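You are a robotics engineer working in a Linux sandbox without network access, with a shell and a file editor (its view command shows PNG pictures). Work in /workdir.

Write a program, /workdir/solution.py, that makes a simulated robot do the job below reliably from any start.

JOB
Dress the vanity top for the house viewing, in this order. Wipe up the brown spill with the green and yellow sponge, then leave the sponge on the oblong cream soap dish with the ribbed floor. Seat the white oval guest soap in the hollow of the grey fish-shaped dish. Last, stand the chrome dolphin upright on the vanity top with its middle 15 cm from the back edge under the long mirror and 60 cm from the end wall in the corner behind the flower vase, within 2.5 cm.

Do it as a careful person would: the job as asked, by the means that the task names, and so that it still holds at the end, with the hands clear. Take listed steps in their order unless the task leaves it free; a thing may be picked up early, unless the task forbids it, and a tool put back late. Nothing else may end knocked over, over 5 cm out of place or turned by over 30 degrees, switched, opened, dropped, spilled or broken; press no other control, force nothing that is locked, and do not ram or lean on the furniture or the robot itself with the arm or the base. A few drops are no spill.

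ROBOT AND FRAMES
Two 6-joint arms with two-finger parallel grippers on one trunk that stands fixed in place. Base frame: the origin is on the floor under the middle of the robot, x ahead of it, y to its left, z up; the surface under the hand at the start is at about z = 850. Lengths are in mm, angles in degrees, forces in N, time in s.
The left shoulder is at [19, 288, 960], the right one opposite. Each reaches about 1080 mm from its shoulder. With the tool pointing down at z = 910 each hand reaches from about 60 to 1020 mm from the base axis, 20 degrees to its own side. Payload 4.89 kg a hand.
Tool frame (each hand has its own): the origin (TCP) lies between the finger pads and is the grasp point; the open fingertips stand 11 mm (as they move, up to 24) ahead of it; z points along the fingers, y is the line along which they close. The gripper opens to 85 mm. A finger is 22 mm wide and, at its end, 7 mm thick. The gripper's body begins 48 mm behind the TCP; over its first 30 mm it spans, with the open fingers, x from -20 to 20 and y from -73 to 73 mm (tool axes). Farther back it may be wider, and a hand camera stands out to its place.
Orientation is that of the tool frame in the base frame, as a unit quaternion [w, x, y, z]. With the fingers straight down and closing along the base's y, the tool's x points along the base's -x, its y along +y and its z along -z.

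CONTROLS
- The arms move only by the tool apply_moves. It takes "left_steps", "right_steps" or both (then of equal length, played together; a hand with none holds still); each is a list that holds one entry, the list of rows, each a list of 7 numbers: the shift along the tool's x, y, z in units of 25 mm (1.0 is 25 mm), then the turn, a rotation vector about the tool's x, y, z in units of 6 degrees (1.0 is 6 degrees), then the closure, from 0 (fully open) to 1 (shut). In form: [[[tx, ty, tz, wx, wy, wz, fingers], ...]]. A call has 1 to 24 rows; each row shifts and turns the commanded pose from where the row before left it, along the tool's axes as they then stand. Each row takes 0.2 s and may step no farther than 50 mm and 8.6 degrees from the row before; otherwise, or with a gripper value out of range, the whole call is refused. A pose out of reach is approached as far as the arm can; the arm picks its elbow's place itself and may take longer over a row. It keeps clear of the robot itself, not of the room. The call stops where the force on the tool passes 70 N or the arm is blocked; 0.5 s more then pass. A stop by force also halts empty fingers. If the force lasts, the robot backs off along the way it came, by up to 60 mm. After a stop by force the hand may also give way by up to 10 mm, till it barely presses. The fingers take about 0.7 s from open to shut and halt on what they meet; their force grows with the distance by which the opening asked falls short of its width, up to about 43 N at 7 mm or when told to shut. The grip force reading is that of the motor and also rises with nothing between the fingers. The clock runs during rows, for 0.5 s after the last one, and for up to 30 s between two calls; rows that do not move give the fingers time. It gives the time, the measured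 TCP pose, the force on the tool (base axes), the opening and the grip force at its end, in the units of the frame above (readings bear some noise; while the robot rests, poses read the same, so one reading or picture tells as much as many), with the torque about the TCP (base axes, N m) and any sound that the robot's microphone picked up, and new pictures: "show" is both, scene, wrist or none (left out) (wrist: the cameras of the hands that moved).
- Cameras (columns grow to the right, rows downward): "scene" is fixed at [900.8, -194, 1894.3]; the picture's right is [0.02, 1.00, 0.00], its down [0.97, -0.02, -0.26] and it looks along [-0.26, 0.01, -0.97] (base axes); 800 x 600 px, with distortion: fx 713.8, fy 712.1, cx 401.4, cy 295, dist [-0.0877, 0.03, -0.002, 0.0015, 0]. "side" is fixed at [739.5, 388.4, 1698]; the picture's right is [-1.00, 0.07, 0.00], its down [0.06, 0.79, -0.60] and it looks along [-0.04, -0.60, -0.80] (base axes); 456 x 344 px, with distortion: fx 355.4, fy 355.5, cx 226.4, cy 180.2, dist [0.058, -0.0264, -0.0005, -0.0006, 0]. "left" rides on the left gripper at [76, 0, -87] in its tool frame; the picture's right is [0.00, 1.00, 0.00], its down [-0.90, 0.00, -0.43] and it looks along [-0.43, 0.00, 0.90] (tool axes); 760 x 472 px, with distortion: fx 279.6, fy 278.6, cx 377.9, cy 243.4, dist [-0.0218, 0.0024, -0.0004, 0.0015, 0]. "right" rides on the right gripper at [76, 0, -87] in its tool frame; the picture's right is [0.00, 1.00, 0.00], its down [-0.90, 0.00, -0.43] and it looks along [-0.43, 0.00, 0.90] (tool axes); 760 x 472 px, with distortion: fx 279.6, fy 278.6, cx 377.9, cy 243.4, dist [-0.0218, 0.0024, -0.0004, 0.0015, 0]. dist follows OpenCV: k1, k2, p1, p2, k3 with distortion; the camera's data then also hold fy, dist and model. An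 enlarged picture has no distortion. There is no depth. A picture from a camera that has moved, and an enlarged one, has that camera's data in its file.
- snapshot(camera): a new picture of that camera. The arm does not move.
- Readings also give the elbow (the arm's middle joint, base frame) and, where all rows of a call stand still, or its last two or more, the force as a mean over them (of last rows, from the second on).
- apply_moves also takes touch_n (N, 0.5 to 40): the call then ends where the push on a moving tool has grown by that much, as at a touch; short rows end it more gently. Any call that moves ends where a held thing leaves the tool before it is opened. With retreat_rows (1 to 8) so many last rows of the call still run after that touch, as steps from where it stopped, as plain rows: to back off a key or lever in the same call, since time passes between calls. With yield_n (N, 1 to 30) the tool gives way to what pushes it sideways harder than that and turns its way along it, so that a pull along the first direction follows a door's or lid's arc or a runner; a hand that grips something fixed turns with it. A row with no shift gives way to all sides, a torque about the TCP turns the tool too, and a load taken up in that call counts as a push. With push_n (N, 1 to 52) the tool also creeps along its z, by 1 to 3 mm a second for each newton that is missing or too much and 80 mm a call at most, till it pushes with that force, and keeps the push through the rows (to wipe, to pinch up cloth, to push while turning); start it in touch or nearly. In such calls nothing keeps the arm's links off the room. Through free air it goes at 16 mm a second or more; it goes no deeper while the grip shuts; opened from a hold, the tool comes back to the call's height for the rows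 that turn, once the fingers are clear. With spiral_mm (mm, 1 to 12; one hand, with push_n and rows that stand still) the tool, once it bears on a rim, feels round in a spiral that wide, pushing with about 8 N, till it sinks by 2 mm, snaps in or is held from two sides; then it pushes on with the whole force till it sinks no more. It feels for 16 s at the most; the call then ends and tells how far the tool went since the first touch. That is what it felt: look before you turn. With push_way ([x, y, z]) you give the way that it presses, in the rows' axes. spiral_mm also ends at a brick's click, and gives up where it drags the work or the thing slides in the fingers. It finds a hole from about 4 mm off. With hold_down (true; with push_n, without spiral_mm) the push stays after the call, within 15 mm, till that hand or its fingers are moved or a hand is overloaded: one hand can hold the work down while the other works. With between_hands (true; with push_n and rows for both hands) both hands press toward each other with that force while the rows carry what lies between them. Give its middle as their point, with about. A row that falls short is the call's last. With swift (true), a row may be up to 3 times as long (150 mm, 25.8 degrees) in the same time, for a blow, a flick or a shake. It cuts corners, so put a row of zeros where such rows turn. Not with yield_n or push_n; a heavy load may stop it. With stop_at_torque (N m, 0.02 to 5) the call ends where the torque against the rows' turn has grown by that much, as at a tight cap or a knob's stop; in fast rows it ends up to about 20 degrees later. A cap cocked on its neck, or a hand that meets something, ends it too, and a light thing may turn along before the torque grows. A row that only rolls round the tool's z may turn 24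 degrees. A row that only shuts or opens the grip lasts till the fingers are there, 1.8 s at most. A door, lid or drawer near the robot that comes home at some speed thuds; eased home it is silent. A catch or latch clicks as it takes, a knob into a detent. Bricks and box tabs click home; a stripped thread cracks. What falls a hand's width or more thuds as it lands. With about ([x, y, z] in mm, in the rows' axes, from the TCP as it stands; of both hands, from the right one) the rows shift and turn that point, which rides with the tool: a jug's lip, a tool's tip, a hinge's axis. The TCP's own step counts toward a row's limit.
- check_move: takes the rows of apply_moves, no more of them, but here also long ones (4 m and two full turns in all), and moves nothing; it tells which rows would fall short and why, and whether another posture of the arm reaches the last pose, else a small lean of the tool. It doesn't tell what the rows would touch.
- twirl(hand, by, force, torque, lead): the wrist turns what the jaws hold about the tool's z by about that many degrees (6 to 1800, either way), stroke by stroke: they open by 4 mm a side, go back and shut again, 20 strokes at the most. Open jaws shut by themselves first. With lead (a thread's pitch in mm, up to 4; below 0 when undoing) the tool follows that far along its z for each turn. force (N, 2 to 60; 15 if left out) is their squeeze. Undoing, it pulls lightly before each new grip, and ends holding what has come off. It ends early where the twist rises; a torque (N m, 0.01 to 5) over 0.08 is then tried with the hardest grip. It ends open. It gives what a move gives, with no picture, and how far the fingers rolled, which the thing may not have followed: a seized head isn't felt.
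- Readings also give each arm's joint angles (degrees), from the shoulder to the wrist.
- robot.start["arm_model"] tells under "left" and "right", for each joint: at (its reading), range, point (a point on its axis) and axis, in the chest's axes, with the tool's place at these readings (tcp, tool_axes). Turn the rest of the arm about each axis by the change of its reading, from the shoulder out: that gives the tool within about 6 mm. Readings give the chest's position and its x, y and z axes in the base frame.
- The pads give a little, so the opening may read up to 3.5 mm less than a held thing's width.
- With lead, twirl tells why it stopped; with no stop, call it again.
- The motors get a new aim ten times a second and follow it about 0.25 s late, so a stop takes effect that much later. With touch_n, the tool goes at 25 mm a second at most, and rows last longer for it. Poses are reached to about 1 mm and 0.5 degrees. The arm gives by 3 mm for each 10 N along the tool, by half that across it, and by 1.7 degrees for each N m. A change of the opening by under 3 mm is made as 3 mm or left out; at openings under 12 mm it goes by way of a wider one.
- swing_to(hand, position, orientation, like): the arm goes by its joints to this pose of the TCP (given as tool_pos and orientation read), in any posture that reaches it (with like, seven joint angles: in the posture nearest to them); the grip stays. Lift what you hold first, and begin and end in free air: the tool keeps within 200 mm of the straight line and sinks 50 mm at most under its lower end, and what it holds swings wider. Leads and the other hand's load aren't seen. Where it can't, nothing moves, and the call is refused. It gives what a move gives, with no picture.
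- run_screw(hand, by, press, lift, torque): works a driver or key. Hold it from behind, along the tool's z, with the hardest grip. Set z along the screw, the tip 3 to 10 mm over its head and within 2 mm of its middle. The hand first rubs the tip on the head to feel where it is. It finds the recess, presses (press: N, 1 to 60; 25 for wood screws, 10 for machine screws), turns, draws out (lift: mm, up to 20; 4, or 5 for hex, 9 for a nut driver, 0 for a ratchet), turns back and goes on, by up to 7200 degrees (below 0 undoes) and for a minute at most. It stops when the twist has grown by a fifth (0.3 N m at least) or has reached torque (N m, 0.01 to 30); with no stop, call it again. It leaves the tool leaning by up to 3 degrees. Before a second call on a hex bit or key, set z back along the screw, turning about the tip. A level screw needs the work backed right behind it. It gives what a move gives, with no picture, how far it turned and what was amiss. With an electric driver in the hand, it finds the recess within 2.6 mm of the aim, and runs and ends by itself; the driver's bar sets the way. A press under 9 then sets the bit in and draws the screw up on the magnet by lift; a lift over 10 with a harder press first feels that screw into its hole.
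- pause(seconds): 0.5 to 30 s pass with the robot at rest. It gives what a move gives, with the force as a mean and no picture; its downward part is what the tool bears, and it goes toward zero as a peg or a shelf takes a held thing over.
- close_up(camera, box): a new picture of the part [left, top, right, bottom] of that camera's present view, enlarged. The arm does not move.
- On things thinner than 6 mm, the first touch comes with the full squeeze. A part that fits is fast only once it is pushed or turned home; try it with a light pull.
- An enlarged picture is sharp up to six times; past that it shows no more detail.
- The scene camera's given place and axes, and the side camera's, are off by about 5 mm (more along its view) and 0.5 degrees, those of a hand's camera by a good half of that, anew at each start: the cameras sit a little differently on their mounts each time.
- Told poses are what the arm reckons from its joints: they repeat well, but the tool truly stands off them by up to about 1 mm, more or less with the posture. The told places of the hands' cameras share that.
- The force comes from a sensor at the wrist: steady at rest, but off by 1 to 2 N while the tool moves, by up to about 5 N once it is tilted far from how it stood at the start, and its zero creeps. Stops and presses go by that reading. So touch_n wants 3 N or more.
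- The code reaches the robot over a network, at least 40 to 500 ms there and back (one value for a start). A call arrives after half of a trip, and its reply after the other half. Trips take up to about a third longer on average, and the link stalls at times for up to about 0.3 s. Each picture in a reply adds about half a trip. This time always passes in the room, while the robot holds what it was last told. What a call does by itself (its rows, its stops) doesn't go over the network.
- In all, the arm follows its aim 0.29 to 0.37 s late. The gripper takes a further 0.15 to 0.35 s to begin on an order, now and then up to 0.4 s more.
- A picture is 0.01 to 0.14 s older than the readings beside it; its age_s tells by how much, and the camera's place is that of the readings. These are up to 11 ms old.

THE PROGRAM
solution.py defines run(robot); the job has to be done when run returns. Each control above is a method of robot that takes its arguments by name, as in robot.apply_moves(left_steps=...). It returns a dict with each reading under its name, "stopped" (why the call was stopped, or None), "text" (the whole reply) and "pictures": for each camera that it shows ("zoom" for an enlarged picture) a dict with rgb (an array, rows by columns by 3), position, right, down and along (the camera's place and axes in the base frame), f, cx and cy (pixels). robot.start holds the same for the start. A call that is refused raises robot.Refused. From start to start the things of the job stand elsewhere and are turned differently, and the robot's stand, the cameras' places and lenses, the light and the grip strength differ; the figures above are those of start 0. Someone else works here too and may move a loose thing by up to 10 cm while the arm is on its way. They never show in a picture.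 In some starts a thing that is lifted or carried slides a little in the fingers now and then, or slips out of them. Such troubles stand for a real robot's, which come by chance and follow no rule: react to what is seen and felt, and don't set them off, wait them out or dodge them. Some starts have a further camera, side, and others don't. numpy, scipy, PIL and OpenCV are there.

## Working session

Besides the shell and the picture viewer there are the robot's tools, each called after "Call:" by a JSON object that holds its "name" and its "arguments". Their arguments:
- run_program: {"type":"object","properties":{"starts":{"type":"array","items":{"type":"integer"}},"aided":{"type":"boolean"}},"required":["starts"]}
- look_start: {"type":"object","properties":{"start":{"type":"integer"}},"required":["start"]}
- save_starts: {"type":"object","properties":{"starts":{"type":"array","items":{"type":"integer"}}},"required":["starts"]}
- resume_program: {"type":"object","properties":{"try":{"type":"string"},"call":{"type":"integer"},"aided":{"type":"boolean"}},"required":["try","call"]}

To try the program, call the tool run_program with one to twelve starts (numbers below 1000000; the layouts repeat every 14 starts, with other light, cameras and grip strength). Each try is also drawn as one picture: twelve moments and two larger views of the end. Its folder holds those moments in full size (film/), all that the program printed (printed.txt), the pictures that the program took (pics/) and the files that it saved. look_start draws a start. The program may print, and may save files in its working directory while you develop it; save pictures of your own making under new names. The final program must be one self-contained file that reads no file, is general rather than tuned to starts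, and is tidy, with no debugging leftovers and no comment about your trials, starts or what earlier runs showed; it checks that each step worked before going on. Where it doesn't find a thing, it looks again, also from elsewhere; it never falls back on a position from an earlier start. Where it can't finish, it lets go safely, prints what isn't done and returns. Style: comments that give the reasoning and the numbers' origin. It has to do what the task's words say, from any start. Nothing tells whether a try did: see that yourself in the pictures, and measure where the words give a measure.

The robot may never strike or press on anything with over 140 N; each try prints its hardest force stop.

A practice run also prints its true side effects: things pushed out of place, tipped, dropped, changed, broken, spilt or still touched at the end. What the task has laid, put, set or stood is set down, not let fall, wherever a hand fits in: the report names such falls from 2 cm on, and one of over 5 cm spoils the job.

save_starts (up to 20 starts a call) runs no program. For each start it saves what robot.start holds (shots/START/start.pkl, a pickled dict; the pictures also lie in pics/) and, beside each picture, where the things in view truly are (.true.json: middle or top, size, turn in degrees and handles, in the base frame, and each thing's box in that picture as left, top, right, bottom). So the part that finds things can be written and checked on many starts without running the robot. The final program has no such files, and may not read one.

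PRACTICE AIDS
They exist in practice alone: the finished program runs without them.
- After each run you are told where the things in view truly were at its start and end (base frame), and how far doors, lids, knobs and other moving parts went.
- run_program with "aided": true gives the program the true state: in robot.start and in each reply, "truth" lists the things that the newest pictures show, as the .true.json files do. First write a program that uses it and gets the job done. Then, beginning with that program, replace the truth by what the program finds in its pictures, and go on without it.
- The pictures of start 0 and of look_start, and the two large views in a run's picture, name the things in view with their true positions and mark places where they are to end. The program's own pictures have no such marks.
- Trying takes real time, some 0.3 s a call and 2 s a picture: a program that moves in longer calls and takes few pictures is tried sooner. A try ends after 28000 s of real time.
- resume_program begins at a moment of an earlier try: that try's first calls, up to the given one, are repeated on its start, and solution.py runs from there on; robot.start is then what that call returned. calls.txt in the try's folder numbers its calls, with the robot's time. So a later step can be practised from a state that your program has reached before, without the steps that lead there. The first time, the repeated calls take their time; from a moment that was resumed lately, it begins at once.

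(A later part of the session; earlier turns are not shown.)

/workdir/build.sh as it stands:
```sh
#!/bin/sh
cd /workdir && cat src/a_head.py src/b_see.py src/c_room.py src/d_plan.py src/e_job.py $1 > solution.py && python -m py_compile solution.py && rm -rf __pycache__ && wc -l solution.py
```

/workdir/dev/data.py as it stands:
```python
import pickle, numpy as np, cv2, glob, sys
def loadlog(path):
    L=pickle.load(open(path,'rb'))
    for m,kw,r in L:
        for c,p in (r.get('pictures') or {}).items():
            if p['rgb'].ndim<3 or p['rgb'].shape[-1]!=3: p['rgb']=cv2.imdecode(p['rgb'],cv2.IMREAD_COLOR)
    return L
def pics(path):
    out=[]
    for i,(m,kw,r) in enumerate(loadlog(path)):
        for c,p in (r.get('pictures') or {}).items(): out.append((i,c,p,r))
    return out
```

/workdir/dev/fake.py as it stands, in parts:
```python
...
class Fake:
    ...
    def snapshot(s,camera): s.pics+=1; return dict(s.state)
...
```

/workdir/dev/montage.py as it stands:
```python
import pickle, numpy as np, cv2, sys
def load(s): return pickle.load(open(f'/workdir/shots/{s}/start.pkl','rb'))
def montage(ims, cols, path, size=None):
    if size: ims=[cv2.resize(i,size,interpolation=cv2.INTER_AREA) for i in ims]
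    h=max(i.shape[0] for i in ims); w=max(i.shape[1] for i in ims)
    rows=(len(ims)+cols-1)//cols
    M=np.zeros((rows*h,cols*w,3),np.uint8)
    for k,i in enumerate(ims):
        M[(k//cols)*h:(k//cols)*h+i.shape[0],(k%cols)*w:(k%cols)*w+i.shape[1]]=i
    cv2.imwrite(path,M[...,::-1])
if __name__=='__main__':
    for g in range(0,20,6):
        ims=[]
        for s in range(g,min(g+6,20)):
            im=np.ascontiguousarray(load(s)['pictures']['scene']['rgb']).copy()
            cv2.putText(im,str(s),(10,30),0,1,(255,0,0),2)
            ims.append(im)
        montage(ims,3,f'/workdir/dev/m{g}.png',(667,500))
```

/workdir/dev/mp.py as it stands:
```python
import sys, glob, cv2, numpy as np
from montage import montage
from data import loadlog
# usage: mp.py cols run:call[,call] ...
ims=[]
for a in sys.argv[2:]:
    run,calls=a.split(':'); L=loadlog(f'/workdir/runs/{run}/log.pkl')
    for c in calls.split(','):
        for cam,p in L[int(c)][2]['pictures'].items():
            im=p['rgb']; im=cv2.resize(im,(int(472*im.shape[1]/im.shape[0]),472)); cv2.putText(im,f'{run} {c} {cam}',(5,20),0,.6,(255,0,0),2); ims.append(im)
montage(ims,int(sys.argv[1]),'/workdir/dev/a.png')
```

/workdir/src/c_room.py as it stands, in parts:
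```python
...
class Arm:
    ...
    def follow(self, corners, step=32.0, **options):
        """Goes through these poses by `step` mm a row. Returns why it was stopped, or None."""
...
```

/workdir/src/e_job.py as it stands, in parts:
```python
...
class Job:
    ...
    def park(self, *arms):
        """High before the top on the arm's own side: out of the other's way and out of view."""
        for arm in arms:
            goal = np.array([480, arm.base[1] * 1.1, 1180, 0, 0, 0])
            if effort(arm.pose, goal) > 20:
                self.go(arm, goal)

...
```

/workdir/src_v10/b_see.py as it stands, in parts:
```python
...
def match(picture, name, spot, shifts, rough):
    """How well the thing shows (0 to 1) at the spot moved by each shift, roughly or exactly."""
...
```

Call:
{"name": "run_program", "arguments": {"starts": [58,60,63,66,67,68,69,70], "aided": true}}

```text
start 58: the program ran to its end; ended at 353 s after 151 calls; force stops 0; side effects: none; picture: runs/012_start58/film.png
truly, at the start (base frame, mm): sponge middle [586.0, 56.0, 866.0]; soap dish middle [756.0, 96.0, 862.0], turned -19.0 degrees; guest soap middle [831.0, -307.0, 867.0], turned 53.0 degrees; spa dish top [817.0, -95.0, 854.0], turned -49.0 degrees; chrome dolphin middle [624.0, -444.0, 918.0], turned -180.0 degrees; vanity top top [730.0, -200.0, 850.0], turned -180.0 degrees; fish soap dish middle [824.0, -103.0, 865.0], turned -49.0 degrees
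truly, at the end (base frame, mm): sponge middle [750.0, 73.0, 881.0]; soap dish middle [750.0, 77.0, 862.0], turned -30.0 degrees; guest soap middle [817.0, -97.0, 871.0], turned 131.0 degrees; spa dish top [817.0, -95.0, 854.0], turned -49.0 degrees; chrome dolphin middle [829.0, -448.0, 918.0], turned -179.0 degrees; vanity top top [730.0, -200.0, 850.0], turned -180.0 degrees
truly, parts that move: window basin hot tap turns from 0 (shut) to 90 (open) degrees: 0 at the start, 0 to 0 on the way, 0 at the end; vanity top drawer slides from 0 (shut) to 293 (open) mm: 0 at the start, 0 to 0 on the way, 0 at the end; side basin cold tap turns from 0 (shut) to 90 (open) degrees: 0 at the start, 0 to 0 on the way, 0 at the end
Looking again, because the sponge slipped out of the fingers.
Looking again, because the guest soap slipped out of the fingers.
Looking again, because the dolphin slipped out of the fingers.
The spill is wiped up, and sponge, soap and dolphin are in their places.

start 60: the program ran to its end; ended at 418 s after 165 calls; force stops 0; side effects: none; picture: runs/012_start60/film.png
truly, at the start (base frame, mm): sponge middle [749.0, 134.0, 866.0]; soap dish middle [947.0, 15.0, 862.0], turned -128.0 degrees; guest soap middle [730.0, -213.0, 867.0], turned 91.0 degrees; spa dish top [900.0, -150.0, 854.0], turned -17.0 degrees; chrome dolphin middle [816.0, -352.0, 918.0], turned -180.0 degrees; vanity top top [830.0, -200.0, 850.0], turned -180.0 degrees
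truly, at the end (base frame, mm): sponge middle [942.0, 0.0, 882.0]; soap dish middle [937.0, 5.0, 862.0], turned -143.0 degrees; guest soap middle [900.0, -149.0, 871.0], turned 167.0 degrees; spa dish top [900.0, -150.0, 854.0], turned -17.0 degrees; chrome dolphin middle [930.0, -452.0, 918.0], turned 177.0 degrees; vanity top top [830.0, -200.0, 850.0], turned -180.0 degrees
truly, parts that move: window basin hot tap turns from 0 (shut) to 90 (open) degrees: 0 at the start, 0 to 0 on the way, 0 at the end; left power point switch turns from -10 (shut) to 10 (open) degrees: -10 at the start, -10 to -10 on the way, -10 at the end; vanity top drawer slides from 0 (shut) to 293 (open) mm: 0 at the start, 0 to 0 on the way, 0 at the end; side basin cold tap turns from 0 (shut) to 90 (open) degrees: 0 at the start, 0 to 0 on the way, 0 at the end
Looking again, because the sponge slipped out of the fingers.
Looking again, because the right hand did not arrive (out of reach).
Looking again, because the guest soap slipped out of the fingers.
Looking again, because the dolphin slipped out of the fingers.
The spill is wiped up, and sponge, soap and dolphin are in their places.

start 63: the program ran to its end; ended at 352 s after 149 calls; force stops 0; side effects: none; picture: runs/012_start63/film.png
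truly, at the start (base frame, mm): sponge middle [830.0, 63.0, 866.0]; soap dish middle [966.0, 7.0, 862.0], turned 94.0 degrees; guest soap middle [673.0, -363.0, 867.0], turned -15.0 degrees; spa dish top [985.0, -277.0, 854.0], turned 40.0 degrees; chrome dolphin middle [823.0, -502.0, 918.0], turned -180.0 degrees; vanity top top [830.0, -250.0, 850.0], turned -180.0 degrees
truly, at the end (base frame, mm): sponge middle [967.0, 3.0, 881.0]; soap dish middle [965.0, 7.0, 862.0], turned 94.0 degrees; guest soap middle [987.0, -276.0, 871.0], turned 40.0 degrees; spa dish top [986.0, -277.0, 854.0], turned 41.0 degrees; chrome dolphin middle [933.0, -500.0, 918.0], turned 178.0 degrees; vanity top top [830.0, -250.0, 850.0], turned -180.0 degrees
truly, parts that move: window basin hot tap turns from 0 (shut) to 90 (open) degrees: 0 at the start, 0 to 0 on the way, 0 at the end; left power point switch turns from -10 (shut) to 10 (open) degrees: -10 at the start, -10 to -10 on the way, -10 at the end; right power point switch turns from -10 (shut) to 10 (open) degrees: -10 at the start, -10 to -10 on the way, -10 at the end; side basin cold tap turns from 0 (shut) to 90 (open) degrees: 0 at the start, 0 to 0 on the way, 0 at the end; vanity top drawer slides from 0 (shut) to 293 (open) mm: 0 at the start, 0 to 0 on the way, 0 at the end
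Looking again, because the sponge slipped out of the fingers.
Looking again, because the guest soap slipped out of the fingers.
Looking again, because the dolphin slipped out of the fingers.
The spill is wiped up, and sponge, soap and dolphin are in their places.

start 66: the program ran to its end; ended at 368 s after 145 calls; force stops 0; side effects: none; picture: runs/012_start66/film.png
truly, at the start (base frame, mm): sponge middle [700.0, 0.0, 866.0]; soap dish middle [876.0, 112.0, 862.0], turned -130.0 degrees; guest soap middle [773.0, -467.0, 867.0], turned -107.0 degrees; spa dish top [872.0, -128.0, 854.0], turned -113.0 degrees; chrome dolphin middle [787.0, -368.0, 918.0], turned -180.0 degrees; vanity top top [780.0, -200.0, 850.0], turned -180.0 degrees
truly, at the end (base frame, mm): sponge middle [877.0, 113.0, 880.0]; soap dish middle [876.0, 112.0, 862.0], turned -130.0 degrees; guest soap middle [868.0, -127.0, 871.0], turned -117.0 degrees; spa dish top [870.0, -128.0, 854.0], turned -113.0 degrees; chrome dolphin middle [881.0, -450.0, 918.0], turned 179.0 degrees; vanity top top [780.0, -200.0, 850.0], turned -180.0 degrees
truly, parts that move: window basin hot tap turns from 0 (shut) to 90 (open) degrees: 0 at the start, 0 to 0 on the way, 0 at the end; left power point switch turns from -10 (shut) to 10 (open) degrees: -10 at the start, -10 to -10 on the way, -10 at the end; vanity top drawer slides from 0 (shut) to 293 (open) mm: 0 at the start, 0 to 0 on the way, 0 at the end; side basin cold tap turns from 0 (shut) to 90 (open) degrees: 0 at the start, 0 to 0 on the way, 0 at the end
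Looking again, because the sponge slipped out of the fingers.
Looking again, because the guest soap slipped out of the fingers.
Looking again, because the dolphin slipped out of the fingers.
The spill is wiped up, and sponge, soap and dolphin are in their places.

start 67: the program ran to its end; ended at 454 s after 177 calls; force stops 0; side effects: none; picture: runs/012_start67/film.png
truly, at the start (base frame, mm): sponge middle [637.0, 58.0, 866.0]; soap dish middle [831.0, 97.0, 862.0], turned 98.0 degrees; guest soap middle [785.0, -187.0, 867.0], turned 33.0 degrees; spa dish top [908.0, -190.0, 854.0], turned 90.0 degrees; chrome dolphin middle [710.0, -488.0, 918.0], turned -180.0 degrees; vanity top top [730.0, -200.0, 850.0], turned -180.0 degrees; left power point switch middle [962.0, -590.0, 1258.0], turned to -10.0 degrees (shut -10.0, open 10.0); fish soap dish middle [908.0, -179.0, 865.0], turned 90.0 degrees
truly, at the end (base frame, mm): sponge middle [831.0, 98.0, 880.0]; soap dish middle [831.0, 97.0, 862.0], turned 98.0 degrees; guest soap middle [908.0, -188.0, 871.0], turned 92.0 degrees; spa dish top [907.0, -189.0, 854.0], turned 89.0 degrees; chrome dolphin middle [833.0, -451.0, 918.0], turned 179.0 degrees; vanity top top [730.0, -200.0, 850.0], turned -180.0 degrees
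truly, parts that move: left power point switch turns from -10 (shut) to 10 (open) degrees: -10 at the start, -10 to -10 on the way, -10 at the end; window basin hot tap turns from 0 (shut) to 90 (open) degrees: 0 at the start, 0 to 0 on the way, 0 at the end; vanity top drawer slides from 0 (shut) to 293 (open) mm: 0 at the start, 0 to 0 on the way, 0 at the end; side basin cold tap turns from 0 (shut) to 90 (open) degrees: 0 at the start, 0 to 0 on the way, 0 at the end
Looking again, because the sponge slipped out of the fingers.
Looking again, because the guest soap slipped out of the fingers.
Looking again, because the dolphin slid down in the fingers.
Looking again, because the dolphin slipped out of the fingers.
The spill is wiped up, and sponge, soap and dolphin are in their places.

start 68: the program ran to its end; ended at 626 s after 227 calls; force stops 0; side effects: none; picture: runs/012_start68/film.png
truly, at the start (base frame, mm): sponge middle [641.0, 73.0, 866.0]; soap dish middle [909.0, 115.0, 862.0], turned -160.0 degrees; guest soap middle [789.0, -460.0, 867.0], turned -44.0 degrees; spa dish top [899.0, -183.0, 854.0], turned -125.0 degrees; chrome dolphin middle [807.0, -377.0, 918.0], turned -180.0 degrees; vanity top top [780.0, -200.0, 850.0], turned -180.0 degrees
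truly, at the end (base frame, mm): sponge middle [911.0, 114.0, 881.0]; soap dish middle [908.0, 115.0, 862.0], turned -160.0 degrees; guest soap middle [896.0, -179.0, 871.0], turned -123.0 degrees; spa dish top [897.0, -181.0, 854.0], turned -125.0 degrees; chrome dolphin middle [879.0, -450.0, 918.0], turned 180.0 degrees; vanity top top [780.0, -200.0, 850.0], turned -180.0 degrees
truly, parts that move: window basin hot tap turns from 0 (shut) to 90 (open) degrees: 0 at the start, 0 to 0 on the way, 0 at the end; left power point switch turns from -10 (shut) to 10 (open) degrees: -10 at the start, -10 to -10 on the way, -10 at the end; right power point switch turns from -10 (shut) to 10 (open) degrees: -10 at the start, -10 to -10 on the way, -10 at the end; vanity top drawer slides from 0 (shut) to 293 (open) mm: 0 at the start, 0 to 0 on the way, 0 at the end; side basin cold tap turns from 0 (shut) to 90 (open) degrees: 0 at the start, 0 to 0 on the way, 0 at the end
Looking again, because the sponge slipped out of the fingers.
Looking again, because the guest soap slipped out of the fingers.
Looking again, because the fish dish is not where it was.
Looking again, because the right hand has no clear way.
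Looking again, because the fish dish is not where it was.
Looking again, because the dolphin slipped out of the fingers.
The spill is wiped up, and sponge, soap and dolphin are in their places.

start 69: the program ran to its end; ended at 343 s after 151 calls; force stops 0; side effects: none; picture: runs/012_start69/film.png
truly, at the start (base frame, mm): sponge middle [576.0, 92.0, 866.0]; soap dish middle [868.0, -59.0, 862.0], turned 77.0 degrees; guest soap middle [849.0, -438.0, 867.0], turned -157.0 degrees; spa dish top [822.0, -272.0, 854.0], turned 90.0 degrees; chrome dolphin middle [681.0, -395.0, 918.0], turned -180.0 degrees; vanity top top [730.0, -200.0, 850.0], turned -180.0 degrees
truly, at the end (base frame, mm): sponge middle [854.0, -58.0, 880.0]; soap dish middle [853.0, -57.0, 862.0], turned 75.0 degrees; guest soap middle [819.0, -270.0, 871.0], turned -85.0 degrees; spa dish top [820.0, -272.0, 854.0], turned 91.0 degrees; chrome dolphin middle [832.0, -451.0, 918.0], turned -176.0 degrees; vanity top top [730.0, -200.0, 850.0], turned -180.0 degrees
truly, parts that move: window basin hot tap turns from 0 (shut) to 90 (open) degrees: 0 at the start, 0 to 0 on the way, 0 at the end; vanity top drawer slides from 0 (shut) to 293 (open) mm: 0 at the start, 0 to 0 on the way, 0 at the end; side basin cold tap turns from 0 (shut) to 90 (open) degrees: 0 at the start, 0 to 0 on the way, 0 at the end
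Looking again, because the sponge slipped out of the fingers.
Looking again, because the guest soap slipped out of the fingers.
Looking again, because the dolphin slipped out of the fingers.
The spill is wiped up, and sponge, soap and dolphin are in their places.

start 70: the program ran to its end; ended at 362 s after 153 calls; force stops 0; side effects: none; picture: runs/012_start70/film.png
truly, at the start (base frame, mm): sponge middle [675.0, 30.0, 866.0]; soap dish middle [858.0, 34.0, 862.0], turned -28.0 degrees; guest soap middle [777.0, -244.0, 867.0], turned 88.0 degrees; spa dish top [901.0, -243.0, 854.0], turned 117.0 degrees; chrome dolphin middle [723.0, -455.0, 918.0], turned -180.0 degrees; vanity top top [780.0, -200.0, 850.0], turned -180.0 degrees
truly, at the end (base frame, mm): sponge middle [839.0, 44.0, 881.0]; soap dish middle [839.0, 39.0, 862.0], turned -10.0 degrees; guest soap middle [904.0, -241.0, 871.0], turned 119.0 degrees; spa dish top [903.0, -242.0, 854.0], turned 117.0 degrees; chrome dolphin middle [880.0, -451.0, 918.0], turned 179.0 degrees; vanity top top [780.0, -200.0, 850.0], turned -180.0 degrees
truly, parts that move: window basin hot tap turns from 0 (shut) to 90 (open) degrees: 0 at the start, 0 to 0 on the way, 0 at the end; left power point switch turns from -10 (shut) to 10 (open) degrees: -10 at the start, -10 to -10 on the way, -10 at the end; right power point switch turns from -10 (shut) to 10 (open) degrees: -10 at the start, -10 to -10 on the way, -10 at the end; vanity top drawer slides from 0 (shut) to 293 (open) mm: 0 at the start, 0 to 0 on the way, 0 at the end; side basin cold tap turns from 0 (shut) to 90 (open) degrees: 0 at the start, 0 to 0 on the way, 0 at the end
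Looking again, because the sponge slipped out of the fingers.
Looking again, because the guest soap slipped out of the fingers.
Looking again, because the dolphin slipped out of the fingers.
The spill is wiped up, and sponge, soap and dolphin are in their places.
```

```bash
cd /workdir && grep -c nudge runs/012_start*/debug.txt | tr '\n' ' '; echo; grep -h -E "INJECT|nudge" runs/012_start*/debug.txt | cut -c1-70 | paste - - - | head -12; echo == 60; grep -v " loc " runs/012_start60/debug.txt | sed -n '/INJECT drop sponge/,/INJECT drop guest/p' | cut -c1-130; echo == 68; grep -E -v " loc .* ok " runs/012_start68/debug.txt | sed -n '/INJECT drop guest/,/reach_for dolphin/p' | cut -c1-150
```

```text
runs/012_start58/debug.txt:0 runs/012_start60/debug.txt:0 runs/012_start63/debug.txt:0 runs/012_start66/debug.txt:0 runs/012_start67/debug.txt:0 runs/012_start68/debug.txt:2 runs/012_start69/debug.txt:0 runs/012_start70/debug.txt:0 
32 INJECT drop sponge at 66 [709, 50, 893, -226]	78 INJECT drop guest soap at 58 [840, -46, 898, 130]	120 INJECT drop dolphin at 37 [794, -446, 870, -180]
32 INJECT drop sponge at 68 [881, -4, 888, -105]	91 INJECT drop guest soap at 57 [857, -190, 899, -40]	134 INJECT drop dolphin at 42 [897, -426, 871, -181]
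32 INJECT drop sponge at 29 [937, 7, 899, -87]	76 INJECT drop guest soap at 64 [922, -275, 899, 63]	118 INJECT drop dolphin at 35 [900, -500, 871, -182]
32 INJECT drop sponge at 106 [813, 24, 894, -243]	114 INJECT drop dolphin at 25 [862, -435, 870, -180]	32 INJECT drop sponge at 105 [732, 60, 894, -261]
76 INJECT drop guest soap at 70 [839, -193, 896, -296]	146 INJECT drop dolphin at 11 [825, -450, 870, -181]	33 INJECT drop sponge at 69 [838, 115, 894, -134]
82 INJECT drop guest soap at 68 [927, -240, 898, 25]	106 nudge guest soap	133 nudge guest soap
196 INJECT drop dolphin at 42 [849, -419, 870, -180]	32 INJECT drop sponge at 65 [807, -40, 894, 77]	78 INJECT drop guest soap at 89 [794, -358, 895, 50]
120 INJECT drop dolphin at 38 [794, -443, 869, -180]	34 INJECT drop sponge at 69 [788, 12, 893, -53]	80 INJECT drop guest soap at 64 [843, -264, 898, 116]
122 INJECT drop dolphin at 45 [837, -453, 870, -181]		
== 60
32 INJECT drop sponge at 68 [881, -4, 888, -105]
33 [truth] sponge [881, -1, 880, 76] -> [867, 0, 865, 77]
35 MISHAP in put the sponge slipped out of the fingers
46 survey walls -0.5 1082 1044 spill [749, -121]
52 MISHAP in reach_for the right hand did not arrive (out of reach)
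60 survey walls -0.5 1082 1044 spill [749, -121]
65 reach_for sponge right yaw 0 pitch 20 pt [-5, 0, 34] last 0.37
67 [truth] ribbed dish [947, 15, 850, -128] -> [938, 7, 850, -142]
68 [truth] sponge [865, 2, 866, 76] -> [865, 3, 894, 74]
69 pick gap 43.6 force 4.5
70 [truth] sponge [865, 3, 894, 74] -> [867, 94, 901, 49]
72 [truth] sponge [867, 94, 901, 49] -> [940, 6, 895, 36]
73 STOP stopped in row 4 (right hand): the force on the tool changed by as muc
73 [truth] sponge [940, 6, 895, 36] -> [940, 6, 873, 36]
73 touch_down sponge -4.8 gap 43.6 force 4.5 pose [936, 3, 896, 38, 0, 20]
75 [truth] sponge [940, 4, 873, 38] -> [942, 0, 866, 39]
83 reach_for guest soap right yaw 0 pitch 0 pt [0, 0, 29] last 0.79
86 [truth] guest soap [730, -213, 850, 92] -> [730, -214, 891, 91]
87 pick gap 45.7 force 26.7
88 [truth] guest soap [730, -214, 891, 91] -> [790, -224, 898, -11]
89 [truth] guest soap [790, -224, 898, -11] -> [815, -230, 898, -55]
91 [truth] guest soap [815, -229, 898, -55] -> [856, -189, 898, -32]
91 INJECT drop guest soap at 57 [857, -190, 899, -40]
== 68
82 INJECT drop guest soap at 68 [927, -240, 898, 25]
83 [truth] guest soap [927, -240, 898, -157] -> [947, -363, 851, 170]
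84 [truth] guest soap [947, -363, 851, 170] -> [948, -367, 850, 169]
85 MISHAP in put the guest soap slipped out of the fingers
96 survey walls 0.0 1029 1049 spill [698, -121]
102 [truth] guest soap [948, -367, 850, 169] -> [929, -408, 850, 177]
106 nudge guest soap
112 reach_for guest soap right yaw 90 pitch 30 pt [0, -7, 27] last 0.74
115 [truth] guest soap [931, -408, 850, 177] -> [931, -408, 890, 177]
116 pick gap 63.6 force 22.6
116 MISHAP in put the fish dish is not where it was
119 STOP stopped in row 6 (right hand): the force on the tool changed by as muc
119 [truth] guest soap [931, -408, 891, 177] -> [931, -408, 850, 177]
119 touch_down guest soap +0.5 gap 63.6 force 22.8 pose [930, -413, 877, 86, 0, 30]
130 survey walls 0.0 1029 1049 spill [698, -121]
133 nudge guest soap
137 MISHAP in reach_for the right hand has no clear way
145 survey walls 0.0 1029 1049 spill [698, -121]
150 reach_for guest soap right yaw 270 pitch -30 pt [0, -7, 27] last 0.98
153 [truth] guest soap [929, -407, 850, 177] -> [929, -407, 891, 178]
154 pick gap 63.6 force 22.5
154 MISHAP in put the fish dish is not where it was
157 STOP stopped in row 6 (right hand): the force on the tool changed by as muc
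157 [truth] guest soap [929, -407, 893, 177] -> [929, -408, 850, 177]
157 touch_down guest soap -0.1 gap 63.6 force 22.3 pose [929, -412, 877, -93, 0, -30]
168 survey walls 0.0 1029 1049 spill [698, -121]
173 reach_for guest soap right yaw 180 pitch -10 pt [-2, 0, 29] last 0.91
176 [truth] guest soap [929, -407, 850, 177] -> [929, -406, 892, 178]
177 pick gap 46.0 force 22.5
178 [truth] guest soap [929, -406, 892, 178] -> [783, -134, 896, -124]
180 [truth] guest soap [783, -134, 896, -124] -> [898, -181, 892, -123]
181 STOP stopped in row 6 (right hand): the force on the tool changed by as muc
181 [truth] guest soap [898, -181, 892, -123] -> [897, -180, 854, -123]
181 touch_down guest soap -0.3 gap 46.0 force 23.2 pose [896, -183, 883, -124, 0, -10]
191 reach_for dolphin right yaw 180 pitch 0 pt [0, 0, 112] last 0.88
```

```bash
cd /workdir/dev && python - <<'EOF'
import pickle, numpy as np, glob, re
from scipy.spatial.transform import Rotation as R
L=pickle.load(open('../runs/012_start60/log.pkl','rb'))
for i in range(48,54):
    n,kw,r=L[i]
    rows=(kw.get('right_steps') or kw.get('left_steps') or [[]])[0]
    a=R.from_matrix(R.from_quat(np.roll(r['right_orientation'],-1)).as_matrix()@np.diag([-1,1,-1])).as_euler('ZXY',degrees=True)*[1,1,-1]
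    print(i,n,len(rows),r['right_tool_pos'],np.round(a),r['right_joint angles'],r['stopped'])
print(L[52][2]['text'][:700])
# any other replies mentioning shortfall
import collections
c=collections.Counter()
for f in glob.glob('../runs/01[0-2]_start*/log.pkl'):
    for n,kw,r in pickle.load(open(f,'rb')):
        if n=='apply_moves':
            for l in r['text'].splitlines():
                if not re.match(r'(clock|left_|right_|chest|truth|pictures)',l): c[re.sub(r'-?[\d.]+','#',l)[:160]]+=1
for k,v in c.most_common(12): print(v,k)
EOF
```

```text
48 apply_moves 21 [863.8, -45.1, 964.6] [-103.    0.  -20.] [11.4, 53.0, 0.0, 42.6, 104.0, 72.1, 115.8] NoneTraceback (most recent call last):
  File "<stdin>", line 7, in <module>
KeyError: 'right_orientation'
```

```bash
cd /workdir/dev && python - <<'EOF'
import pickle, numpy as np, glob, re
from scipy.spatial.transform import Rotation as R
L=pickle.load(open('../runs/012_start60/log.pkl','rb'))
for i in range(46,56):
    n,kw,r=L[i]
    if 'right_orientation' not in r: print(i,n,kw); continue
    rows=(kw.get('right_steps') or kw.get('left_steps') or [[]])[0]
    a=R.from_matrix(R.from_quat(np.roll(r['right_orientation'],-1)).as_matrix()@np.diag([-1,1,-1])).as_euler('ZXY',degrees=True)*[1,1,-1]
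    print(i,n,len(rows),r['right_tool_pos'],np.round(a),r['right_joint angles'],r['stopped'])
print(L[52][2]['text'][:500])
print(L[0][2]['arm_model']['right']['range'])
import collections
c=collections.Counter()
for f in glob.glob('../runs/01[0-2]_start*/log.pkl'):
    for n,kw,r in pickle.load(open(f,'rb')):
        if n=='apply_moves':
            for l in r['text'].splitlines():
                if not re.match(r'(clock|left_|right_|chest|truth|pictures)',l): c[re.sub(r'-?[\d.]+','#',l)[:200]]+=1
for k,v in c.most_common(12): print(v,k)
EOF
```

```text
46 apply_moves 8 [480.1, -463.1, 1180.2] [ 0. -0. -0.] [-24.2, -12.0, 0.0, 95.1, 83.1, 90.2, -24.5] None
47 snapshot {'camera': 'scene'}
48 apply_moves 21 [863.8, -45.1, 964.6] [-103.    0.  -20.] [11.4, 53.0, 0.0, 42.6, 104.0, 72.1, 115.8] None
49 snapshot {'camera': 'right'}
50 apply_moves 4 [822.6, -44.3, 964.4] [-103.    0.   -0.] [17.1, 54.4, 0.0, 35.9, 90.7, 89.7, 119.6] None
51 snapshot {'camera': 'right'}
52 apply_moves 24 [795.6, -13.1, 955.7] [  3.   0. -12.] [18.8, 71.0, 0.0, 2.1, 61.8, 86.7, 15.6] None
53 apply_moves 20 [479.3, -461.2, 1180.1] [ 0. -0.  0.] [-24.2, -12.4, 0.0, 95.5, 83.5, 90.0, -24.4] None
54 snapshot {'camera': 'scene'}
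55 apply_moves 10 [479.2, -461.2, 1180.2] [ 0. -0.  0.] [-24.1, -12.3, 0.0, 95.5, 83.4, 90.2, -24.2] None
clock: 142.8
left_tool_pos: [479.5, 463.4, 1181.5]
left_orientation: [-0.002, 0.0, 1.0, 0.002]
left_contact_force: [-0.4, -0.3, -0.2]
left_ft_torque: [0.03, -0.06, 0.02]
left_finger_gap: 85.3
left_finger_force: 0.1
left_joint angles: [-24.2, -11.9, 0.0, 94.9, 82.9, 90.3, -24.2]
left_elbow: [-16.9, 377.8, 1375.9]
right_tool_pos: [795.6, -13.1, 955.7]
right_orientation: [-0.103, -0.025, 0.994, -0.002]
right_contact_force: [0.1, -0.2, 1.2]
right_ft_torque: [0.01, -0.01, -0.01]
right_finger_gap: 85.
[[-170.0, 170.0], [-95.0, 112.0], [0.0, 0.0], [2.0, 164.0], [-66.0, 273.0], [-170.0, 170.0], [-175.0, 175.0]]
1637 right joints allow a turn about the tool's z of: [#, #]
688 left joints allow a turn about the tool's z of: [#, #]
78 stopped in row # (right hand): the force on the tool changed by as much as was asked; the commanded pose now lies on the row's line, as far along as the tool got
35 stopped in row # (left hand): the force on the tool changed by as much as was asked; the commanded pose now lies on the row's line, as far along as the tool got
4 right hand out of reach, approached as far as the arm can: row # (row #: joint # at its end (# is at the shoulder); short by # mm and # degrees)
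3 the right forearm leant on something, up to # N
1 stopped in row # (right hand): the held thing left the tool; the commanded pose is now the measured one
```

```bash
cd /workdir/dev && python - <<'EOF'
import pickle, numpy as np, glob, re
from scipy.spatial.transform import Rotation as R
for f in sorted(glob.glob('../runs/0*_start*/log.pkl')):
    try: L=pickle.load(open(f,'rb'))
    except Exception as e: print(f,e); continue
    for i,e in enumerate(L):
        n,kw,r=e[:3]
        if n=='apply_moves':
            for l in r['text'].splitlines():
                if not re.match(r'(clock|left_|right_|chest|truth|pictures|stopped in row|(left|right) joints allow)',l):
                    h='right' if 'right_steps' in kw else 'left'
                    a=R.from_matrix(R.from_quat(np.roll(r[h+'_orientation'],-1)).as_matrix()@np.diag([-1,1,-1])).as_euler('ZXY',degrees=True)*[1,1,-1]
                    print(f.split('/')[2],i,l[:60] if 'leant' in l else l[l.find('row'):][:130],'|',len(kw[h+'_steps'][0]),r[h+'_tool_pos'],np.round(a),r[h+'_joint angles'],r[h+'_elbow'])
EOF
```

```text
Traceback (most recent call last):
  File "<stdin>", line 7, in <module>
ValueError: not enough values to unpack (expected 3, got 2)
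```

```bash
cd /workdir/dev && cat > notes.py <<'EOF'
import pickle, numpy as np, glob, re, sys
from scipy.spatial.transform import Rotation as R
for b in sys.argv[1:]:
  for f in sorted(glob.glob(f'/workdir/runs/{b}_start*/log.pkl')):
    L=pickle.load(open(f,'rb'))
    for i,e in enumerate(L):
        if len(e)!=3: continue
        n,kw,r=e
        if n=='apply_moves':
            for l in r['text'].splitlines():
                if not re.match(r'(clock|left_|right_|chest|truth|pictures|stopped in row|(left|right) joints allow)',l):
                    h='right' if 'right_steps' in kw else 'left'
                    a=R.from_matrix(R.from_quat(np.roll(r[h+'_orientation'],-1)).as_matrix()@np.diag([-1,1,-1])).as_euler('ZXY',degrees=True)*[1,1,-1]
                    print(f.split('/')[3],i,l[:60] if 'leant' in l else l[l.find('row'):][:130],'|',len(kw[h+'_steps'][0]),r[h+'_tool_pos'],np.round(a),r[h+'_joint angles'],r[h+'_elbow'])
EOF
python notes.py 006 007 008 009 010 011 012; grep -l leant ../runs/*/calls.txt ../runs/*/printed.txt 2>/dev/null
```

```text
006_start8 48 the right forearm leant on something, up to 4 N | 3 [772.2, -520.8, 1018.2] [-0.  0. -1.] [-18.7, 31.5, 0.0, 67.4, 98.4, 90.2, -18.7] [273.0, -485.0, 1322.1]
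011_start60 271 row 24 (row 24: joint 3 at its end (1 is at the shoulder); short by 3.0 mm and 8.0 degrees) | 24 [892.8, -151.3, 928.3] [123.  -0.  19.] [4.5, 74.4, 0.0, 1.1, 66.5, 73.6, -120.0] [467.0, -381.0, 1075.0]
011_start64 108 the right forearm leant on something, up to 8 N | 12 [810.9, -520.7, 1081.5] [  0.  -0. -15.] [-16.4, 53.4, 0.0, 17.7, 56.6, 94.4, -15.9] [389.0, -510.0, 1213.0]
011_start64 110 the right forearm leant on something, up to 7 N | 4 [770.1, -521.4, 1018.6] [ 0. -0. 10.] [-20.0, 25.9, 0.0, 79.0, 114.2, 86.7, -19.8] [237.0, -476.8, 1342.1]
011_start64 143 row 5 (row 5: joint 3 at its end (1 is at the shoulder); short by 12.0 mm and 0.0 degrees) | 5 [933.7, -449.2, 1008.3] [ 7. -0. -0.] [-10.7, 68.6, 0.0, 1.2, 69.9, 90.2, -17.5] [450.0, -486.9, 1114.9]
012_start60 52 row 15 (row 15: joint 3 at its end (1 is at the shoulder); short by 9.0 mm and 8.0 degrees) | 24 [795.6, -13.1, 955.7] [  3.   0. -12.] [18.8, 71.0, 0.0, 2.1, 61.8, 86.7, 15.6] [438.1, -284.2, 1097.9]
012_start63 145 row 5 (row 5: joint 3 at its end (1 is at the shoulder); short by 12.0 mm and 0.0 degrees) | 5 [931.2, -499.7, 1007.7] [-2. -0.  0.] [-14.0, 68.7, 0.0, 1.2, 70.0, 90.2, -11.7] [446.0, -509.0, 1114.0]
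012_start68 160 the right forearm leant on something, up to 19 N | 24 [501.1, -636.5, 1180.6] [-166.    0.  -15.] [-48.9, -9.1, 0.0, 95.9, 94.1, 76.6, 118.4] [21.0, -364.9, 1379.9]
```

```bash
cd /workdir/dev && python - <<'EOF'
import pickle, numpy as np
from scipy.spatial.transform import Rotation as R
np.set_printoptions(suppress=True,linewidth=200)
def show(run,calls):
    L=pickle.load(open(f'../runs/{run}/log.pkl','rb')); m=L[0][2]['arm_model']['right']; chest=np.array(L[0][2]['chest position'])
    for i in calls:
        n,kw,r=L[i]
        if 'right_orientation' not in r: print(run,i,n,kw); continue
        q=np.array(r['right_joint angles'])-m['at']; P=np.array(m['point'],float); A=np.array(m['axis'],float)
        for j in range(7):
            Q=R.from_rotvec(A[j]*q[j],degrees=True); P[j+1:]=Q.apply(P[j+1:]-P[j])+P[j] if j<6 else P[j+1:]; A[j+1:]=Q.apply(A[j+1:]) if j<6 else A[j+1:]
        a=R.from_matrix(R.from_quat(np.roll(r['right_orientation'],-1)).as_matrix()@np.diag([-1,1,-1])).as_euler('ZXY',degrees=True)*[1,1,-1]
        print(run,i,len((kw.get('right_steps') or [[]])[0]),np.round(r['right_tool_pos']),np.round(a),'J',r['right_joint angles'],'\n     pts',np.round(P[3:]+chest).astype(int).tolist(),'leant' in r['text'])
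    return L
L=show('011_start64',range(106,113)); print(L[108][2]['text'][-600:])
show('012_start68',range(157,163))
print([t for t in L[0][2]['truth'] if 'vase' in t['name'] or 'flower' in t['name']])
EOF
python mp.py 2 011_start64:107,111,115 012_start68:163 2>&1 | tail -1
```

```text
011_start64 106 16 [ 481. -462. 1179.] [ 0. -0.  0.] J [-24.1, -12.2, 0.0, 95.6, 83.7, 90.0, -24.3] 
     pts [[-19, -377, 1375], [336, -536, 1420], [388, -420, 1420], [480, -461, 1321]] False
011_start64 107 snapshot {'camera': 'scene'}
011_start64 108 12 [ 811. -521. 1082.] [  0.  -0. -15.] J [-16.4, 53.4, 0.0, 17.7, 56.6, 94.4, -15.9] 
     pts [[389, -509, 1213], [745, -614, 1340], [781, -492, 1340], [848, -520, 1219]] True
011_start64 109 snapshot {'camera': 'right'}
011_start64 110 4 [ 770. -521. 1019.] [ 0. -0. 10.] J [-20.0, 25.9, 0.0, 79.0, 114.2, 86.7, -19.8] 
     pts [[237, -477, 1342], [593, -606, 1241], [636, -487, 1241], [746, -521, 1159]] True
011_start64 111 snapshot {'camera': 'right'}
011_start64 112 6 [ 770. -521.  961.] [ 0.  0. 10.] J [-20.1, 28.3, 0.0, 84.4, 122.4, 86.4, -19.8] 
     pts [[252, -483, 1334], [591, -607, 1183], [635, -488, 1183], [745, -521, 1101]] False
12.2, 0.0, 95.1, 82.9, 90.2, -24.0]
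left_elbow: [-18.9, 376.9, 1374.9]
right_tool_pos: [810.9, -520.7, 1081.5]
right_orientation: [-0.132, 0.0, 0.991, -0.001]
right_contact_force: [0.0, 1.0, -0.4]
right_ft_torque: [-0.15, 0.01, 0.04]
right_finger_gap: 77.2
right_finger_force: 0.1
right_joint angles: [-16.4, 53.4, 0.0, 17.7, 56.6, 94.4, -15.9]
right_elbow: [389.0, -510.0, 1213.0]
right joints allow a turn about the tool's z of: [190.0, -160.0]
the right forearm leant on something, up to 8 N
chest position: [-0.0, 0.4, 960.0]
chest axes: [[1.0, 0.0, 0.0], [0.0, 1.0, -0.0002], [0.0, 0.0002, 1.0]]
012_start68 157 6 [ 929. -412.  877.] [-93.   0. -30.] J [-16.3, 61.4, 0.0, 38.0, 91.9, 60.9, 74.8] 
     pts [[420, -518, 1163], [791, -627, 1099], [827, -505, 1099], [925, -483, 1000]] False
012_start68 158 1 [ 929. -412.  877.] [-93.   0. -30.] J [-16.3, 61.4, 0.0, 38.0, 91.9, 60.9, 74.8] 
     pts [[420, -518, 1163], [791, -627, 1099], [827, -505, 1099], [925, -483, 1000]] False
012_start68 159 4 [ 929. -412.  915.] [-93.   0. -30.] J [-16.3, 60.3, 0.0, 34.6, 87.5, 60.9, 74.9] 
     pts [[416, -517, 1170], [791, -627, 1137], [827, -505, 1137], [925, -483, 1037]] False
012_start68 160 24 [ 501. -636. 1181.] [-166.    0.  -15.] J [-48.9, -9.1, 0.0, 95.9, 94.1, 76.6, 118.4] 
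     pts [[21, -365, 1380], [278, -660, 1402], [374, -576, 1402], [465, -645, 1318]] True
012_start68 161 23 [ 480. -462. 1180.] [ 0. -0. -0.] J [-24.0, -11.9, 0.0, 95.1, 82.8, 90.3, -24.2] 
     pts [[-17, -378, 1376], [338, -536, 1422], [390, -420, 1422], [481, -461, 1322]] False
012_start68 162 snapshot {'camera': 'scene'}
[]
```

View /workdir/dev/a.png

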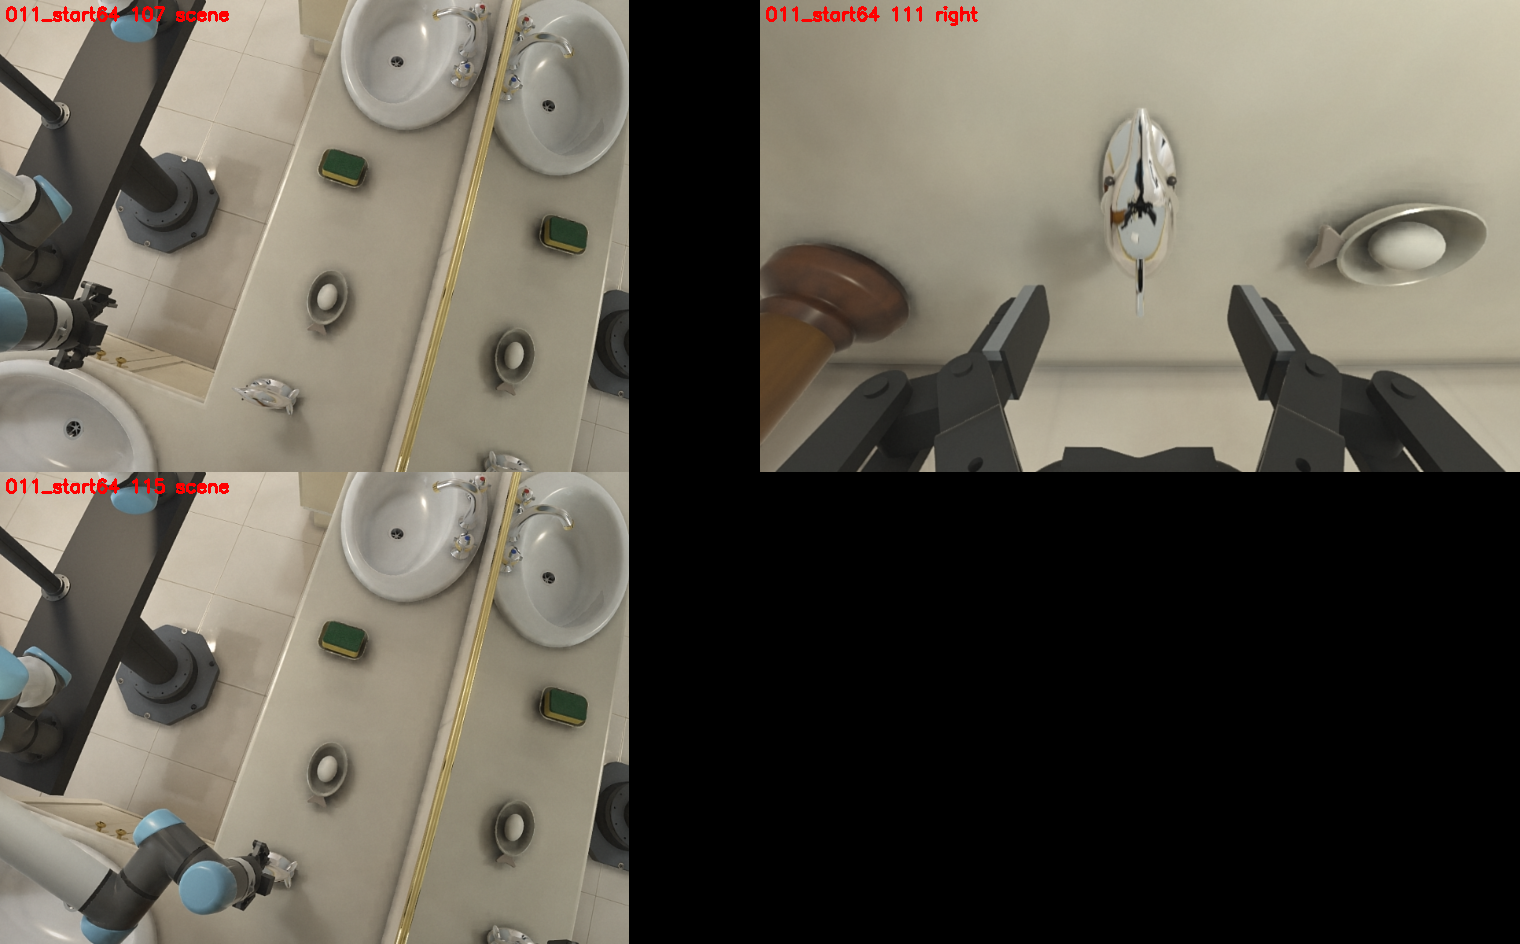

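```bash
cd /workdir && cat shots/*/pics/*.true.json 2>/dev/null | python -c "
import sys,json,re
s=sys.stdin.read()
print(set(re.findall(r'\"name\": \"([^\"]+)\"',s)))
"; python - <<'EOF'
import json,glob
seen=set()
for f in sorted(glob.glob('/workdir/shots/*/**/*.true.json',recursive=True)):
    d=json.load(open(f)); d=d if isinstance(d,list) else d.get('things',d)
    for t in d:
        if ('vase' in t['name'] or 'flow' in t['name']) and f.split('/')[3] not in seen:
            seen.add(f.split('/')[3]); print(f.split('/')[3],{k:v for k,v in t.items() if k!='box'})
    if len(seen)>2: break
EOF
ls shots/8/pics 2>/dev/null | head
```

```text
{'vanity top', 'soap dish', 'chrome dolphin', 'guest soap', 'sponge', 'spa dish', 'fish soap dish'}
000_left.json
000_left.png
000_left.true.json
000_right.json
000_right.png
000_right.true.json
000_scene.json
000_scene.png
000_scene.true.json
000_side.json
```

```bash
cd /workdir && cat > src/z_vase.py <<'EOF'

def run(robot):
    job = Job(robot); arm = job.right
    job.park(*job.arms)
    for pose in [(560, -480, 1300, -45, 0, 65), (480, -720, 1330, -15, 0, 68), (560, -480, 1300, -45, 0, 65), (760, -380, 1330, -72, 0, 68)]:
        print(arm.follow([np.array(pose, float)]), arm.pose.round(), "leant" in arm.reply["text"])
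        r = robot.snapshot(camera="right")
    print([t for t in r["truth"] if "vase" in t["name"] or "flower" in t["name"]])
EOF
./build.sh src/z_vase.py
```

```text
1254 solution.py
```

Call:
{"name": "run_program", "arguments": {"starts": [64], "aided": true}}

```text
start 64: the program ran to its end; ended at 15 s after 10 calls; force stops 0; side effects: sponge was laid on the spill, not wiped over it; picture: runs/013_start64/film.png
truly, at the start (base frame, mm): sponge middle [890.0, -87.0, 866.0]; soap dish middle [778.0, 67.0, 862.0], turned 179.0 degrees; guest soap middle [682.0, -422.0, 867.0], turned 101.0 degrees; spa dish top [839.0, -264.0, 854.0], turned -90.0 degrees; chrome dolphin middle [773.0, -520.0, 918.0], turned 180.0 degrees; vanity top top [830.0, -200.0, 850.0], turned 180.0 degrees; fish soap dish middle [839.0, -275.0, 865.0], turned -90.0 degrees
truly, at the end (base frame, mm): sponge middle [890.0, -87.0, 866.0]; soap dish middle [778.0, 67.0, 862.0], turned 179.0 degrees; guest soap middle [682.0, -422.0, 867.0], turned 101.0 degrees; spa dish top [839.0, -264.0, 854.0], turned -90.0 degrees; chrome dolphin middle [773.0, -520.0, 918.0], turned 180.0 degrees; vanity top top [830.0, -200.0, 850.0], turned 180.0 degrees; left power point switch middle [1062.0, -590.0, 1258.0], turned to -10.0 degrees (shut -10.0, open 10.0)
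truly, parts that move: left power point switch turns from -10 (shut) to 10 (open) degrees: -10 at the start, -10 to -10 on the way, -10 at the end
None [ 560. -481. 1300.  -45.   -0.   65.] False
None [ 480. -720. 1330.  -15.   -0.   68.] False
None [ 562. -480. 1300.  -45.   -0.   65.] False
None [ 664. -429. 1315.  -59.   -0.   67.] False
[]
```

```bash
cd /workdir && ./build.sh >/dev/null; ls runs/013_start64/pics; cd dev && python - <<'EOF'
import cv2, glob, numpy as np
fs=sorted(glob.glob('../runs/013_start64/pics/*right.png'))
print(fs)
ims=[cv2.imread(f) for f in fs[-4:]]
cv2.imwrite('a.png',np.vstack([np.hstack([ims[0],ims[1]]),np.hstack([ims[3],ims[3]*0])]))
EOF
```

```text
000_left.json
000_left.png
000_right.json
000_right.png
000_scene.json
000_scene.png
000_side.json
000_side.png
005_right.json
005_right.png
008_right.json
008_right.png
010_right.json
010_right.png
012_right.json
012_right.png
['../runs/013_start64/pics/000_right.png', '../runs/013_start64/pics/005_right.png', '../runs/013_start64/pics/008_right.png', '../runs/013_start64/pics/010_right.png', '../runs/013_start64/pics/012_right.png']
```

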